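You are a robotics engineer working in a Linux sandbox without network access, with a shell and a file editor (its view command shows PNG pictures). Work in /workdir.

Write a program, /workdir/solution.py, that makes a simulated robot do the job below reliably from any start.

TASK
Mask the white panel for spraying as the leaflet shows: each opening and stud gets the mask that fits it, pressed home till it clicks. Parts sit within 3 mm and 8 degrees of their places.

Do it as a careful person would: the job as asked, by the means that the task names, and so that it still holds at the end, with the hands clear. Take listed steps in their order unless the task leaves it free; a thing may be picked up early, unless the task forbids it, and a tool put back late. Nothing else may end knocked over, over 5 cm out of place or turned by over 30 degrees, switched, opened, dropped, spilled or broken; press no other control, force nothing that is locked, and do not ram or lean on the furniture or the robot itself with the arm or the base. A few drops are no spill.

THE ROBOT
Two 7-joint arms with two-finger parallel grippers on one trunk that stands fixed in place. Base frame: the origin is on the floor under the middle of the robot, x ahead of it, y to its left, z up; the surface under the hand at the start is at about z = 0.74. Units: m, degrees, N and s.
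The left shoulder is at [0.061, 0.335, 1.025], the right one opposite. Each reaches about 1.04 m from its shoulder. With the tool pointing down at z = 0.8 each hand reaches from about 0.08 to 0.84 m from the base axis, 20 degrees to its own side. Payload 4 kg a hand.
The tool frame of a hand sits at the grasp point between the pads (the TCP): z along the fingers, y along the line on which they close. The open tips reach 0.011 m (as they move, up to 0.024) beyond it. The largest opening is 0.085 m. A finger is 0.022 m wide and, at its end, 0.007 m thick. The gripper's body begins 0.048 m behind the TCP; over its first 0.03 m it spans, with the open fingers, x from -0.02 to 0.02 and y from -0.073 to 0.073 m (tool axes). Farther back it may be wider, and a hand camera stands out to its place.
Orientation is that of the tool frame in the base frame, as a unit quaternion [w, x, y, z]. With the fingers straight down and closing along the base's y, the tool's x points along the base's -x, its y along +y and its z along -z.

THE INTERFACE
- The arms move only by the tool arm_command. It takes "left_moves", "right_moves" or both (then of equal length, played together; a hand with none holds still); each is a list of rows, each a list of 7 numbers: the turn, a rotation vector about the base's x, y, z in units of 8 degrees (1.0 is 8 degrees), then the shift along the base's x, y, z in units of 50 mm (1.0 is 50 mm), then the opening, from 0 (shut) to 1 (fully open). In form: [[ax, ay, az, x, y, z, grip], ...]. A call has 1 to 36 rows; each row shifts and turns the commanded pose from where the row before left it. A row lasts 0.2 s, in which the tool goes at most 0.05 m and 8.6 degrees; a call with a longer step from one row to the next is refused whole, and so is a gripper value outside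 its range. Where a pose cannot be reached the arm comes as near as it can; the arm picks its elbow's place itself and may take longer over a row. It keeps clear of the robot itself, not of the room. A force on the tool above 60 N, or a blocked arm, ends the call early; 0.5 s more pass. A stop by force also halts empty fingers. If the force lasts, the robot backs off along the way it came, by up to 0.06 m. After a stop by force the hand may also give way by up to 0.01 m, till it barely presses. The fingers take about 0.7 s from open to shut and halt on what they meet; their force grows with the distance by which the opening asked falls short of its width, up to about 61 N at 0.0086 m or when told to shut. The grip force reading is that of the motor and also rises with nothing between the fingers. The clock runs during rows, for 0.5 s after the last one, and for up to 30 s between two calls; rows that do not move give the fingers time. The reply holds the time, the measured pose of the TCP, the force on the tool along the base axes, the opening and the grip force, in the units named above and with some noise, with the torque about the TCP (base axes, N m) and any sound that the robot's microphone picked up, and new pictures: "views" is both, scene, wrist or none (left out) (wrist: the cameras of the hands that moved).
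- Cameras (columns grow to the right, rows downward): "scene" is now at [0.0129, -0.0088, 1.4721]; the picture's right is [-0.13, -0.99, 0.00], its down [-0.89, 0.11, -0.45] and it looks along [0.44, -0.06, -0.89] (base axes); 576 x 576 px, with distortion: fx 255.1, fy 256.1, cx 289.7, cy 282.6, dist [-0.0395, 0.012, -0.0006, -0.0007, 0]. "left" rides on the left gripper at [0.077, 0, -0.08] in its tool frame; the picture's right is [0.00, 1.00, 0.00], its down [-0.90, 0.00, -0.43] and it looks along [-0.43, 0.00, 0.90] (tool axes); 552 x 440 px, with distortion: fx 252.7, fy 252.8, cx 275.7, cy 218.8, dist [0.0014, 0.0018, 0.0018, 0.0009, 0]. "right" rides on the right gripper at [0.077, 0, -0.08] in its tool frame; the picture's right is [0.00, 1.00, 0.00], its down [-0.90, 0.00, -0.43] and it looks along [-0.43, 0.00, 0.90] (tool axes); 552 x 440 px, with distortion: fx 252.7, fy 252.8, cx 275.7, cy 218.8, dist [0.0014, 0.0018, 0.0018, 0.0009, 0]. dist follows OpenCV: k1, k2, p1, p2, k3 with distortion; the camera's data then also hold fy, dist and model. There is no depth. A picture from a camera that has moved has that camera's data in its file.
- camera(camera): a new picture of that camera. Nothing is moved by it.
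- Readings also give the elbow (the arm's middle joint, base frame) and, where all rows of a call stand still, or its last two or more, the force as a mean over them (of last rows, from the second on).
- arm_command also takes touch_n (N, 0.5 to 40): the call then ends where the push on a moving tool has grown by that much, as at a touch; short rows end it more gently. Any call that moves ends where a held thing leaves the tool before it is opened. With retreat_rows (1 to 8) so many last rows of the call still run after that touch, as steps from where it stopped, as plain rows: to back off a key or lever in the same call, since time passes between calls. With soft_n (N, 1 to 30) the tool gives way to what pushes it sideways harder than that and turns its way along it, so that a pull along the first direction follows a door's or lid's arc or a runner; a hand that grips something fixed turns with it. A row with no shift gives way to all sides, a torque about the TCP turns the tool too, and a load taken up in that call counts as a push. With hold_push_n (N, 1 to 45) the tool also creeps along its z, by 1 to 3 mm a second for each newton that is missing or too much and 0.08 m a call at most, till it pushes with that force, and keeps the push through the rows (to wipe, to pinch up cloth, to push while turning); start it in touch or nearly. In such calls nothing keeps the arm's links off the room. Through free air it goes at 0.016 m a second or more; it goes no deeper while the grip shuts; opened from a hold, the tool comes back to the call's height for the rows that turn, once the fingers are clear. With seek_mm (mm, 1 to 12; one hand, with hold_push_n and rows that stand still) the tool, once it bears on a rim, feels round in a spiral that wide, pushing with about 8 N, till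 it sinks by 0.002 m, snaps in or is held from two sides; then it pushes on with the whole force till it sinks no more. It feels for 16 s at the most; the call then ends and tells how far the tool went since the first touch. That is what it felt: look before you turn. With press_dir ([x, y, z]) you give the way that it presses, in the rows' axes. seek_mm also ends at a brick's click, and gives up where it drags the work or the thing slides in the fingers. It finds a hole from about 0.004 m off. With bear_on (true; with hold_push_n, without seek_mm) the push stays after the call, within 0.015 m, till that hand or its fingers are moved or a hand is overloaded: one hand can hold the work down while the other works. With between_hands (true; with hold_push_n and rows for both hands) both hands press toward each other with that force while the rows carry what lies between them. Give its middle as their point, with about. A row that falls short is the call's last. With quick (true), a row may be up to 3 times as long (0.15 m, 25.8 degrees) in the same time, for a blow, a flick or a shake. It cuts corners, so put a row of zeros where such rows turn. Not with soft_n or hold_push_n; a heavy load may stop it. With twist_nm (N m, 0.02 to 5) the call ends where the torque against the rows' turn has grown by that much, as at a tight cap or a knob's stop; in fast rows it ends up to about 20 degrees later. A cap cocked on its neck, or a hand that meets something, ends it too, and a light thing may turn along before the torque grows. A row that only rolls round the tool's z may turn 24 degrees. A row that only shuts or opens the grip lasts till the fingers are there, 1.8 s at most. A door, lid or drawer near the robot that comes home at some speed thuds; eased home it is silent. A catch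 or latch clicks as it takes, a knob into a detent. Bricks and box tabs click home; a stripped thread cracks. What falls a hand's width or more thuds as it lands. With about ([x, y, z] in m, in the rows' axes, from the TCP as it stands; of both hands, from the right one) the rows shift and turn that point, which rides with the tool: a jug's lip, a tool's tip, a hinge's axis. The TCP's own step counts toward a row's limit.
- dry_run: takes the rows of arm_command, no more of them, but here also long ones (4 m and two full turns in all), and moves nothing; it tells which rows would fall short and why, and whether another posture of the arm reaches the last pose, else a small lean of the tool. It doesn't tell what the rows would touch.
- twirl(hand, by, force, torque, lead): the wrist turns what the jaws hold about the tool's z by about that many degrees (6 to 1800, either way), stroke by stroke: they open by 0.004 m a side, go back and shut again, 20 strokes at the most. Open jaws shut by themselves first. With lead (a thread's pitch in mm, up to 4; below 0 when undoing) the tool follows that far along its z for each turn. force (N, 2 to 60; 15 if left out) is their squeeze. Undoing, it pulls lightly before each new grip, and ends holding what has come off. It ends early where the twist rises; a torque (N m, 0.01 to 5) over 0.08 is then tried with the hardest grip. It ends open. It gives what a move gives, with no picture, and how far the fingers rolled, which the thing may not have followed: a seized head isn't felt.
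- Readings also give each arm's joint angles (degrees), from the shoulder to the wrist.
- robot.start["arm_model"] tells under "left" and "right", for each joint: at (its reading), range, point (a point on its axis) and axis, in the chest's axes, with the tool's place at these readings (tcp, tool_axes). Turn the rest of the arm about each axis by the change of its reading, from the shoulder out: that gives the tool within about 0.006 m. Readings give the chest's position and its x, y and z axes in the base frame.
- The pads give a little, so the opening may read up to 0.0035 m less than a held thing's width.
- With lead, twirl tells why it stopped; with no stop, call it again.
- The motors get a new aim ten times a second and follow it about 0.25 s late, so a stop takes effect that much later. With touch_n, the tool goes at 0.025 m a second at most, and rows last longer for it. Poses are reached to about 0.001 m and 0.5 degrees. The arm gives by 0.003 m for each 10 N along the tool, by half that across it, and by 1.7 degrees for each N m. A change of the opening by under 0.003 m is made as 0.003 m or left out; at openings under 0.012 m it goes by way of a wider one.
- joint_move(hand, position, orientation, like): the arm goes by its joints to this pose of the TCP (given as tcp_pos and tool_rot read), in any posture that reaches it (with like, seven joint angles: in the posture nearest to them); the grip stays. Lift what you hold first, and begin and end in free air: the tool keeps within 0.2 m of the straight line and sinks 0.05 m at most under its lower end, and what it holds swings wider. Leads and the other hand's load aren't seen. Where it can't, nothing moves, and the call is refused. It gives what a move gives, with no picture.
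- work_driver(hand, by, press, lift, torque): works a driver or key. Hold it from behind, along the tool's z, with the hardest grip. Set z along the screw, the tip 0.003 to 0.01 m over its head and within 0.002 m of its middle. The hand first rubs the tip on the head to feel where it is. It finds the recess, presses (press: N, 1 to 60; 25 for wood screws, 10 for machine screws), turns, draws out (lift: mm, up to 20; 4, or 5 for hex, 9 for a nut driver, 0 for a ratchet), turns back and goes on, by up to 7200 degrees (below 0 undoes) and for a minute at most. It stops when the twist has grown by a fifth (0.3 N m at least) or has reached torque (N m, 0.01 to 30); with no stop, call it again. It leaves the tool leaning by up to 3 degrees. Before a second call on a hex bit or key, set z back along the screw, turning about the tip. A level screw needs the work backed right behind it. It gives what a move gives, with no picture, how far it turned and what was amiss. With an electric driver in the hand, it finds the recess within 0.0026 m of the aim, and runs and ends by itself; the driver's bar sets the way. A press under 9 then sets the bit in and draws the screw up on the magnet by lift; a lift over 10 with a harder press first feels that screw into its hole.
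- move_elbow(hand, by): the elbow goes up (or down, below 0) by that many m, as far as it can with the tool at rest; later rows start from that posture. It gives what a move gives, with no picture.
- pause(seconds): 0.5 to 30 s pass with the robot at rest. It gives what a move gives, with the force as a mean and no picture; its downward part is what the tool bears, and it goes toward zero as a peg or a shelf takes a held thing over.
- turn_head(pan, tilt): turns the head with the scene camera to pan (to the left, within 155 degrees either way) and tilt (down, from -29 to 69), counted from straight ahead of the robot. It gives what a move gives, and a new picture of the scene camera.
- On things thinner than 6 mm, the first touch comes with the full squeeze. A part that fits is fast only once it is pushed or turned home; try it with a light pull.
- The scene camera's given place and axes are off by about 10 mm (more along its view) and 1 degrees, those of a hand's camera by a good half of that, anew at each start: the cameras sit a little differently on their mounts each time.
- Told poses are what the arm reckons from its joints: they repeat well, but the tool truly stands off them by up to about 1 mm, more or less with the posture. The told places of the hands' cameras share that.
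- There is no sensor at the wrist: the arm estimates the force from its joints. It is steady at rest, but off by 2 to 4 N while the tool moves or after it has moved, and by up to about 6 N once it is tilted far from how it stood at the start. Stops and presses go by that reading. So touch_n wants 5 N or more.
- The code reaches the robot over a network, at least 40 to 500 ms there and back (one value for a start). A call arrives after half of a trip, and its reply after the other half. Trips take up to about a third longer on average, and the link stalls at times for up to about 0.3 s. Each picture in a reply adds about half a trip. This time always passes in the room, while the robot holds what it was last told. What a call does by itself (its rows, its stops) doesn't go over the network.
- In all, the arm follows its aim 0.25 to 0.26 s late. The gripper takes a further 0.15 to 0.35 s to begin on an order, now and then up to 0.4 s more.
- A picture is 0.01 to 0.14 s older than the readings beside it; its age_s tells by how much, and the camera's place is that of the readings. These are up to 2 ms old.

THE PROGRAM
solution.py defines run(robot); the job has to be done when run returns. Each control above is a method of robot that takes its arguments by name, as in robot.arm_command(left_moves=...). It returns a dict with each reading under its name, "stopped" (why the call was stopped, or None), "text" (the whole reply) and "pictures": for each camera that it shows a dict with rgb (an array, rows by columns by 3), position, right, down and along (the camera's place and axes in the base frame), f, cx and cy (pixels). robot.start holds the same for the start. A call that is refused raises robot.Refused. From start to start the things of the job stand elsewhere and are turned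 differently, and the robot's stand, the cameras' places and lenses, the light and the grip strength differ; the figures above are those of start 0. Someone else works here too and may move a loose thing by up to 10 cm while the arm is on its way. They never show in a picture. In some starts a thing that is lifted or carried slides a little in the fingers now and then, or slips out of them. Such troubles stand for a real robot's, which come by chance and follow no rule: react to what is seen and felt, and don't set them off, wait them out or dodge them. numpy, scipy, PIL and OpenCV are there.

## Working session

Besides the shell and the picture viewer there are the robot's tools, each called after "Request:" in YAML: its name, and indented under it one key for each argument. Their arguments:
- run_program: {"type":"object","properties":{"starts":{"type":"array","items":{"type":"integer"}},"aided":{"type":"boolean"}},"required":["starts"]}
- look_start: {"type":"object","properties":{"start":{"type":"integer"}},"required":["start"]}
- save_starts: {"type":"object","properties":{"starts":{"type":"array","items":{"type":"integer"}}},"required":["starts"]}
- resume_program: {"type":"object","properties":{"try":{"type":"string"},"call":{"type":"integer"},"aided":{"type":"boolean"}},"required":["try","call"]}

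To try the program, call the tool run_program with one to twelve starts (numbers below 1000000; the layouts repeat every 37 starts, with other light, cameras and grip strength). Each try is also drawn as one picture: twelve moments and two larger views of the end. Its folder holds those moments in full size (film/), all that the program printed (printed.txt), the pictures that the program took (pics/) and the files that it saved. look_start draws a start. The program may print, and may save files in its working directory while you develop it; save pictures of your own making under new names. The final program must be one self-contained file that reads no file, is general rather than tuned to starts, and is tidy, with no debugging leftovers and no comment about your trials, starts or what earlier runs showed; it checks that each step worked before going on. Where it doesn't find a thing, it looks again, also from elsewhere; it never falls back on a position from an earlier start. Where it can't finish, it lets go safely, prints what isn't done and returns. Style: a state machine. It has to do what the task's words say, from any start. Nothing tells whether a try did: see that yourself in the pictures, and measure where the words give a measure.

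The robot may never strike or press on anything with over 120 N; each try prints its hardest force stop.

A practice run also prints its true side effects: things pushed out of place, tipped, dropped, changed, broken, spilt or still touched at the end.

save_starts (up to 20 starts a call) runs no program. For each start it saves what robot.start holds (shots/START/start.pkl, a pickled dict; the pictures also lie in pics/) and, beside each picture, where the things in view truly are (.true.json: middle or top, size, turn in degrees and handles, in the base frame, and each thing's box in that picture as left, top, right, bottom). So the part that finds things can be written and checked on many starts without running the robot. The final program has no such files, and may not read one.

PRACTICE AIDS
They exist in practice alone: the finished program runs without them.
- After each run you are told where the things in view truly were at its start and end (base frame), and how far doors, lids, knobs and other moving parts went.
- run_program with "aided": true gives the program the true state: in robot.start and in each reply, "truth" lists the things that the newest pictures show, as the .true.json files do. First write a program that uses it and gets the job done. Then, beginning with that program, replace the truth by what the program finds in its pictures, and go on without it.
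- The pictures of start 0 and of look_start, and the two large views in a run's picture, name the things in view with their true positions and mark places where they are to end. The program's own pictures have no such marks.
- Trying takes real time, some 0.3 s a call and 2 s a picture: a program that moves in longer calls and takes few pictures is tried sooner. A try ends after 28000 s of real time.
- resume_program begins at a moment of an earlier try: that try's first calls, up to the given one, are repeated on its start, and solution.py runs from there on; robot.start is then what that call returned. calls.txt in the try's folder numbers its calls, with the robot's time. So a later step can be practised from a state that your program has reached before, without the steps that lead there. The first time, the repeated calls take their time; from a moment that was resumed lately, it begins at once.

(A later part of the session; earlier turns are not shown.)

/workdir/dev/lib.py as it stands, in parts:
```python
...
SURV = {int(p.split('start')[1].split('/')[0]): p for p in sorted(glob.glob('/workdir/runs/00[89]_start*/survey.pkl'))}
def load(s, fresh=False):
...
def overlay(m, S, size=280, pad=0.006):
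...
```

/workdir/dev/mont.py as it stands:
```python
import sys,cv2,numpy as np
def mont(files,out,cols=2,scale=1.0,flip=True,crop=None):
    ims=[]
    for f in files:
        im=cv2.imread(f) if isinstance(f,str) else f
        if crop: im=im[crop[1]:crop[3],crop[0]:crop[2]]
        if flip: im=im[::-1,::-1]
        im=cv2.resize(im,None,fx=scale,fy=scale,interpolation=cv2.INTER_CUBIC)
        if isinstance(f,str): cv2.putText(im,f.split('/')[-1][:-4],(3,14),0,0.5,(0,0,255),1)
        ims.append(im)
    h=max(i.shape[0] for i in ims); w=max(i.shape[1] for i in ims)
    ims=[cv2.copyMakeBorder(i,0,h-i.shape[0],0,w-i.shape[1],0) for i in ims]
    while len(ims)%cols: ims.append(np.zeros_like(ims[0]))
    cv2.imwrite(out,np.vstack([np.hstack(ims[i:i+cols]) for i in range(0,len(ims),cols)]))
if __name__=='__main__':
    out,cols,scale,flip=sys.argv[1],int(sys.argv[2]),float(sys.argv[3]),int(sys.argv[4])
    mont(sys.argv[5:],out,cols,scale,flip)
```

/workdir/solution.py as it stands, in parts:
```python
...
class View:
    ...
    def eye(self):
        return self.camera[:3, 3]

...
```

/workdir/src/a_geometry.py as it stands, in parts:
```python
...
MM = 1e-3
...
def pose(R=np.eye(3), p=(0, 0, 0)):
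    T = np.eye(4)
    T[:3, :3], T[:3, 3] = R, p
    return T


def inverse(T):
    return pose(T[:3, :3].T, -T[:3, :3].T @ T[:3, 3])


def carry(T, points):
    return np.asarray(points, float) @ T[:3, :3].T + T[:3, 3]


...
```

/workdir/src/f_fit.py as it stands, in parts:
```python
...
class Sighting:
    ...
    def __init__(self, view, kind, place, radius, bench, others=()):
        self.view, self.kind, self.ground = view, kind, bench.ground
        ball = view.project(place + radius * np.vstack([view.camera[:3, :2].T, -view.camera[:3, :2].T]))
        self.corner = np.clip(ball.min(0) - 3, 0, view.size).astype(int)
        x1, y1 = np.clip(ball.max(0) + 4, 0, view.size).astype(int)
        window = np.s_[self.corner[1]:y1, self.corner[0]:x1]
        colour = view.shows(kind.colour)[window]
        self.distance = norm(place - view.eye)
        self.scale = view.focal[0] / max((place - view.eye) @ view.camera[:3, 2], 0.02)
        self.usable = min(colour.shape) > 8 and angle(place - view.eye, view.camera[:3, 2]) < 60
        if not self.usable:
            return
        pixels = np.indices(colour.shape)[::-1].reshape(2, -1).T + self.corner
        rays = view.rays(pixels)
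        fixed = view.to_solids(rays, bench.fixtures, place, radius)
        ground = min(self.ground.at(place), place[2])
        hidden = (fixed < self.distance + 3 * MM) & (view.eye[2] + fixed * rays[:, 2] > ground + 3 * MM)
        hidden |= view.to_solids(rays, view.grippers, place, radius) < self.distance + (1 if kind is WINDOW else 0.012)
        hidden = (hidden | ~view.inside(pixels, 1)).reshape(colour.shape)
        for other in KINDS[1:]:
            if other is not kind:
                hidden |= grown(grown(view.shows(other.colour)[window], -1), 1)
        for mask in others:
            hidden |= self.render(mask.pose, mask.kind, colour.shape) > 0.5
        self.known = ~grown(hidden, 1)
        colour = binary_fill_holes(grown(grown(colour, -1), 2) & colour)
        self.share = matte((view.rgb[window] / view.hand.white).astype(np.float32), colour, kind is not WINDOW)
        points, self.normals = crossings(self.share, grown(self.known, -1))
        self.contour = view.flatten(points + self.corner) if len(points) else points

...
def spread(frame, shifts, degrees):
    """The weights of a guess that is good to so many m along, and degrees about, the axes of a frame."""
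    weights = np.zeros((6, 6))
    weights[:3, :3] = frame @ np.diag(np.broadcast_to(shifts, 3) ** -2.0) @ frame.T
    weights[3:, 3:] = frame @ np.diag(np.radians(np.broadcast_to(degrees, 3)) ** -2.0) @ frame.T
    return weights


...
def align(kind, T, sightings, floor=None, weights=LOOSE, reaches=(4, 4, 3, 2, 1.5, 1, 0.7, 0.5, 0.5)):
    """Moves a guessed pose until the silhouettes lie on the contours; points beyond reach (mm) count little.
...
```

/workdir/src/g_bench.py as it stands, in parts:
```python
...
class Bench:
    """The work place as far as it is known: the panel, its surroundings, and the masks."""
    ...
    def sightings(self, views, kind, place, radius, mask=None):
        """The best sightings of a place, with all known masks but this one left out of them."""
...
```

View /workdir/runs/009_start6/film.png

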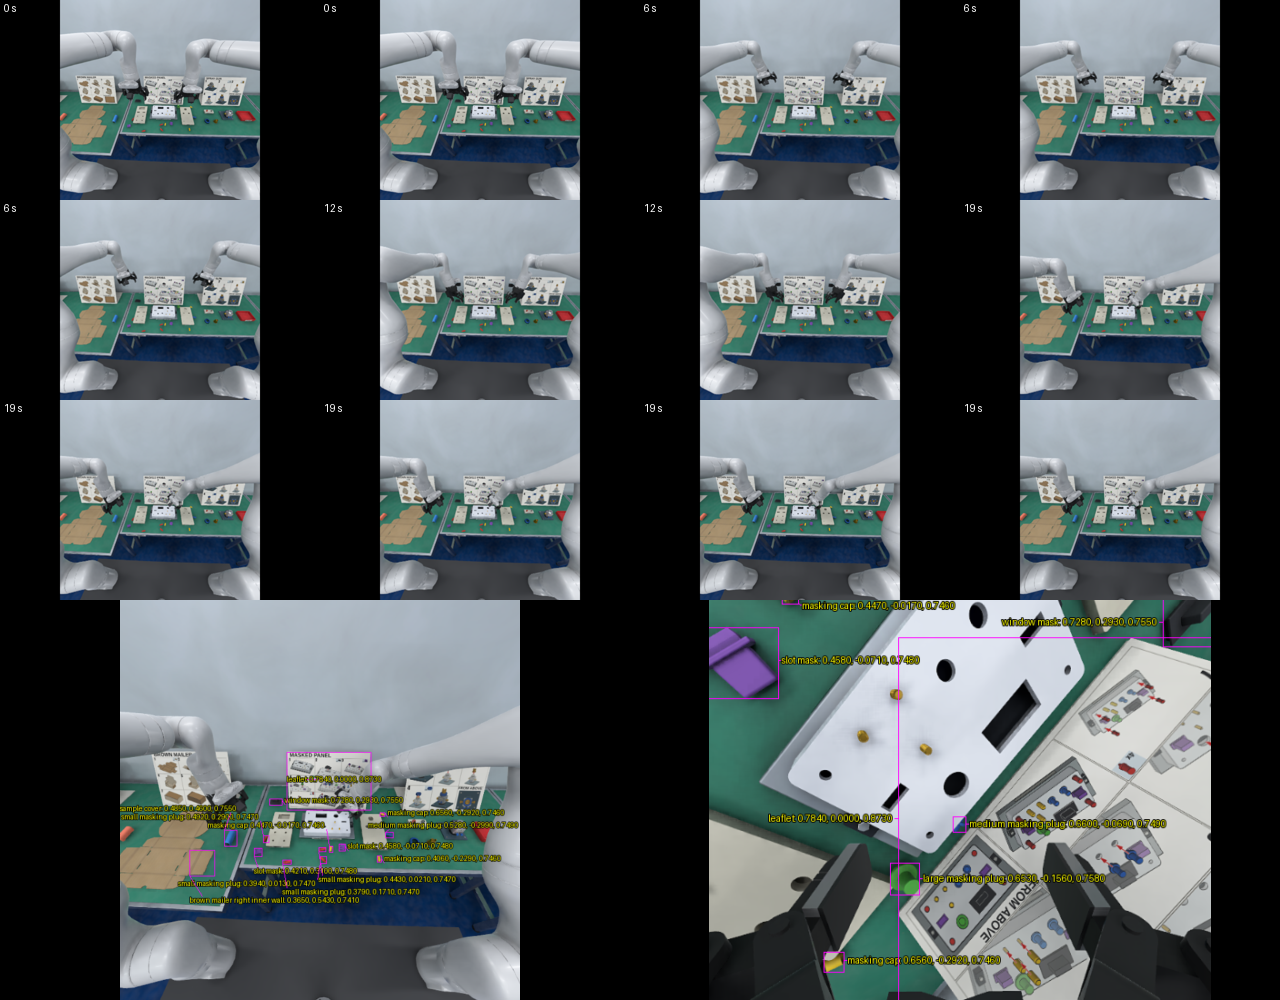

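```bash
cd /workdir && sed -n '/^def run/,$p' runs/007_start2/solution.py; cat dev/k2.py | head -40
```

```text
def run(robot):
    d = Dev(robot); d.grip['left'] = 0.0
    P = np.array([0.48, 0.08, 0.88])
    cm(d, 'left', P, DOWN)
    R2 = frame([0, 1, -0.25], [0, 0, 1])
    cm(d, 'right', np.array([0.48, -0.16, 0.99]) - R2 @ np.array([0.077, 0, -0.08]), R2, g=1.0); snap2(d, 'right', 'side')
    cm(d, 'left', P, Rz(90) @ DOWN); snap2(d, 'right', 'front')
    cm(d, 'left', P + [0, -0.1, 0.08], Rz(90) @ DOWN); snap2(d, 'right', 'frontnear')
    cm(d, 'left', P + [0, -0.1, 0.08], DOWN); snap2(d, 'right', 'sidenear')
    c, s = np.cos(0.0079), np.sin(0.0079)
    hole = np.array([0.5753 + c * -0.048 - s * 0.094, -0.0996 + s * -0.048 + c * 0.094, 0.782])
    cm(d, 'left', hole + [0, 0, 0.09], DOWN)
    R2 = frame([0, 1, -0.9], [0, 0, 1])
    cm(d, 'right', hole + np.array([-0.01, -0.12, 0.16]) - R2 @ np.array([0.077, 0, -0.08]), R2)
    cm(d, 'left', hole + [0, 0, 0.0435 + 0.004], DOWN)
    r = snap2(d, 'right', 'hover'); snap2(d, 'left', 'hover'); print(hole, tr(r, 'small masking plug', hole))
    for i in range(24):
        d.r = robot.arm_command(left_moves=[[0, 0, 0, 0, 0, -0.02, 0], [0] * 7, [0] * 7]); r = d.r
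        print(i, r['left_tcp_pos'], r['left_contact_force'], r['left_opening'], r['stopped'], extra(r))
        if r['left_contact_force'][2] > 45: break
    r = snap2(d, 'right', 'in'); snap2(d, 'left', 'in'); print(hole, tr(r, 'small masking plug', hole))
    hold(d, 'left', 0.3)
    cm(d, 'left', hole + [0, 0, 0.1], DOWN)
    r = snap2(d, 'right', 'out'); snap2(d, 'left', 'out'); print(hole, tr(r, 'small masking plug', hole))
    d.save()
import sys; sys.path.insert(0,'dev')
from lib import *
import lib
E=[];RK=[]
for s in SURV:
    t0=time.time(); views,panel,h,t=load(s,True); row=[]
    for hand in h.values():
        tr=trace_pads([v for v in views if v.hand is hand],3); e=tr.errors(tr.view.camera,tr.view.tool); p=tr.points/MM
        g=[p[:,0]==-11,p[:,2]==11,(p[:,0]==11)&(abs(p[:,1])<46),abs(p[:,1])>46]
        r=[np.median(e[k&(p[:,1]*sg>0)]) if (k&(p[:,1]*sg>0)).any() else np.nan for sg in (1,-1) for k in g]; E.append(r); row.append('%d'%len(e)+str(np.round(r,1)))
    miss=[]
    for v in views:
        n,cov=register(v,panel,BENCH_MARKS,2*MOUNT_SLACK,(4,2,1.5))
        tr=Trace(v,v.rgb.min(2),panel,BENCH_MARKS,1.5,v.grippers); e=tr.errors(v.camera,panel)
        if n>200: miss.append(small_step(v.local)/MM); RK+= [(p,x*norm(carry(panel,p)-v.eye)/v.focal[0]/MM) for p,x in zip(tr.points/MM,e)]
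    print(s,(panel[:3,3]/MM).round(1),'yaw %.1f'%(rotvec(panel[:3,:3])[2]/MM),*row,len(miss),np.sqrt(np.mean(np.square(miss),0)).round(1),'t%.0f'%(time.time()-t0))
print('pad mean',np.nanmean(E,0).round(2),'sd',np.nanstd(E,0).round(2))
P=np.array([p for p,_ in RK]);e=np.array([x for _,x in RK])
for sg in (1,-1):
    k=(P[:,2]<-5)&(P[:,1]*sg>0)
    print('rack',[np.median(e[k&c]).round(2) for c in (P[:,0]>74,P[:,0]<-124,abs(P[:,1])>279,abs(P[:,1])<171)])
k=P[:,2]>-5;print('panel',[np.median(e[k&c]).round(2) for c in (P[:,0]>64,P[:,0]<-64,P[:,1]>109,P[:,1]<-109)])
```

```bash
cd /workdir && cat > dev/s1.py <<'EOF'
import sys; sys.path.insert(0,'dev')
from lib import *
ims=[];res=[]
for s in SURV:
    views,panel,h,t=load(s); b=Bench(panel)
    row=[]
    for st in b.studs:
        S=b.sightings(views,STUD,st.middle,0.012,st)
        for x in S: x.view.doubt=0.2*MM
        m=align(STUD,st.pose,S,None,spread(np.eye(3),(0.003,0.003,0.001),0.01),reaches=(2,1,.7,.5,.5))
        row+=list(carry(inverse(panel),m.pose[:3,3])/MM)+[m.score]
        if s in(0,6): ims+=overlay(m,S[:3],200,0.004)
    res.append(row)
res=np.array(res); print(res.round(2)); print(np.median(res,0).round(2))
mont(ims,'/tmp/m.png',9,1,flip=False)
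EOF
python3 dev/s1.py
```

```text
[[ -8.3 -37.3   0.    0.  -46.  -23.5   0.    0.  -46.  -56.3   0.    0. ]
 [ -8.3 -37.3   0.    0.  -46.  -23.5   0.    0.  -46.  -56.3   0.    0. ]
 [ -8.3 -37.3   0.    0.  -46.  -23.5   0.    0.  -46.  -56.3   0.    0. ]
 [ -8.3 -37.3   0.    0.  -46.  -23.5   0.    0.  -46.  -56.3   0.    0. ]
 [ -8.3 -37.3   0.    0.  -46.  -23.5   0.    0.  -46.  -56.3   0.    0. ]
 [ -8.3 -37.3   0.    0.  -46.  -23.5   0.    0.  -46.  -56.3   0.    0. ]
 [ -8.3 -37.3   0.    0.  -46.  -23.5   0.    0.  -46.  -56.3   0.    0. ]
 [ -8.3 -37.3   0.    0.  -46.  -23.5   0.    0.  -46.  -56.3   0.    0. ]
 [ -8.3 -37.3   0.    0.  -46.  -23.5   0.    0.  -46.  -56.3   0.    0. ]
 [ -8.3 -37.3   0.    0.  -46.  -23.5   0.    0.  -46.  -56.3   0.    0. ]
 [ -8.3 -37.3   0.    0.  -46.  -23.5   0.    0.  -46.  -56.3   0.    0. ]
 [ -8.3 -37.3   0.    0.  -46.  -23.5   0.    0.  -46.  -56.3   0.    0. ]]
[ -8.3 -37.3   0.    0.  -46.  -23.5   0.    0.  -46.  -56.3   0.    0. ]Traceback (most recent call last):
  File "/workdir/dev/s1.py", line 15, in <module>
    mont(ims,'/tmp/m.png',9,1,flip=False)
    ~~~~^^^^^^^^^^^^^^^^^^^^^^^^^^^^^^^^^
  File "/workdir/dev/mont.py", line 11, in mont
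    h=max(i.shape[0] for i in ims); w=max(i.shape[1] for i in ims)
ValueError: max() iterable argument is empty
```

```bash
cd /workdir && sed -i 's/            if other is not kind:/            if other.colour != kind.colour:/' src/f_fit.py && python3 dev/s1.py
```

```text
[[ -8.   -38.02  -0.18   0.74 -46.02 -24.01  -0.24   0.73 -46.06 -57.97  -0.07   0.66]
 [ -8.   -37.98  -0.27   0.75 -45.99 -23.96  -0.42   0.71 -46.   -58.05   0.17   0.7 ]
 [ -7.95 -37.98  -0.3    0.69 -45.95 -23.96  -0.59   0.67 -46.   -57.83   0.01   0.59]
 [ -8.04 -38.03  -0.27   0.74 -46.01 -23.96  -0.56   0.7  -46.1  -57.92   0.22   0.64]
 [ -8.07 -37.82   0.07   0.62 -46.04 -23.78   0.05   0.58 -46.13 -57.58   0.3    0.57]
 [ -8.1  -37.86  -0.12   0.7  -45.94 -23.95  -0.28   0.64 -46.07 -57.76   0.4    0.58]
 [ -7.92 -38.08  -0.     0.72 -45.96 -24.04  -0.25   0.7  -46.06 -58.07   0.47   0.68]
 [ -7.98 -37.95  -0.32   0.8  -45.97 -23.99  -0.43   0.75 -46.01 -58.01   0.06   0.71]
 [ -7.99 -38.04   0.08   0.66 -45.95 -24.05  -0.38   0.69 -46.1  -57.88   0.17   0.56]
 [ -8.03 -38.02  -0.04   0.68 -46.07 -24.06  -0.19   0.63 -46.12 -57.87   0.21   0.61]
 [ -8.01 -38.    -0.05   0.7  -45.97 -23.94  -0.21   0.71 -46.06 -57.92  -0.06   0.68]
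 [ -8.03 -37.97  -0.37   0.75 -45.98 -23.97  -0.19   0.72 -46.07 -57.93   0.19   0.67]]
[ -8.01 -37.99  -0.15   0.71 -45.97 -23.97  -0.26   0.7  -46.07 -57.92   0.18   0.65]
```

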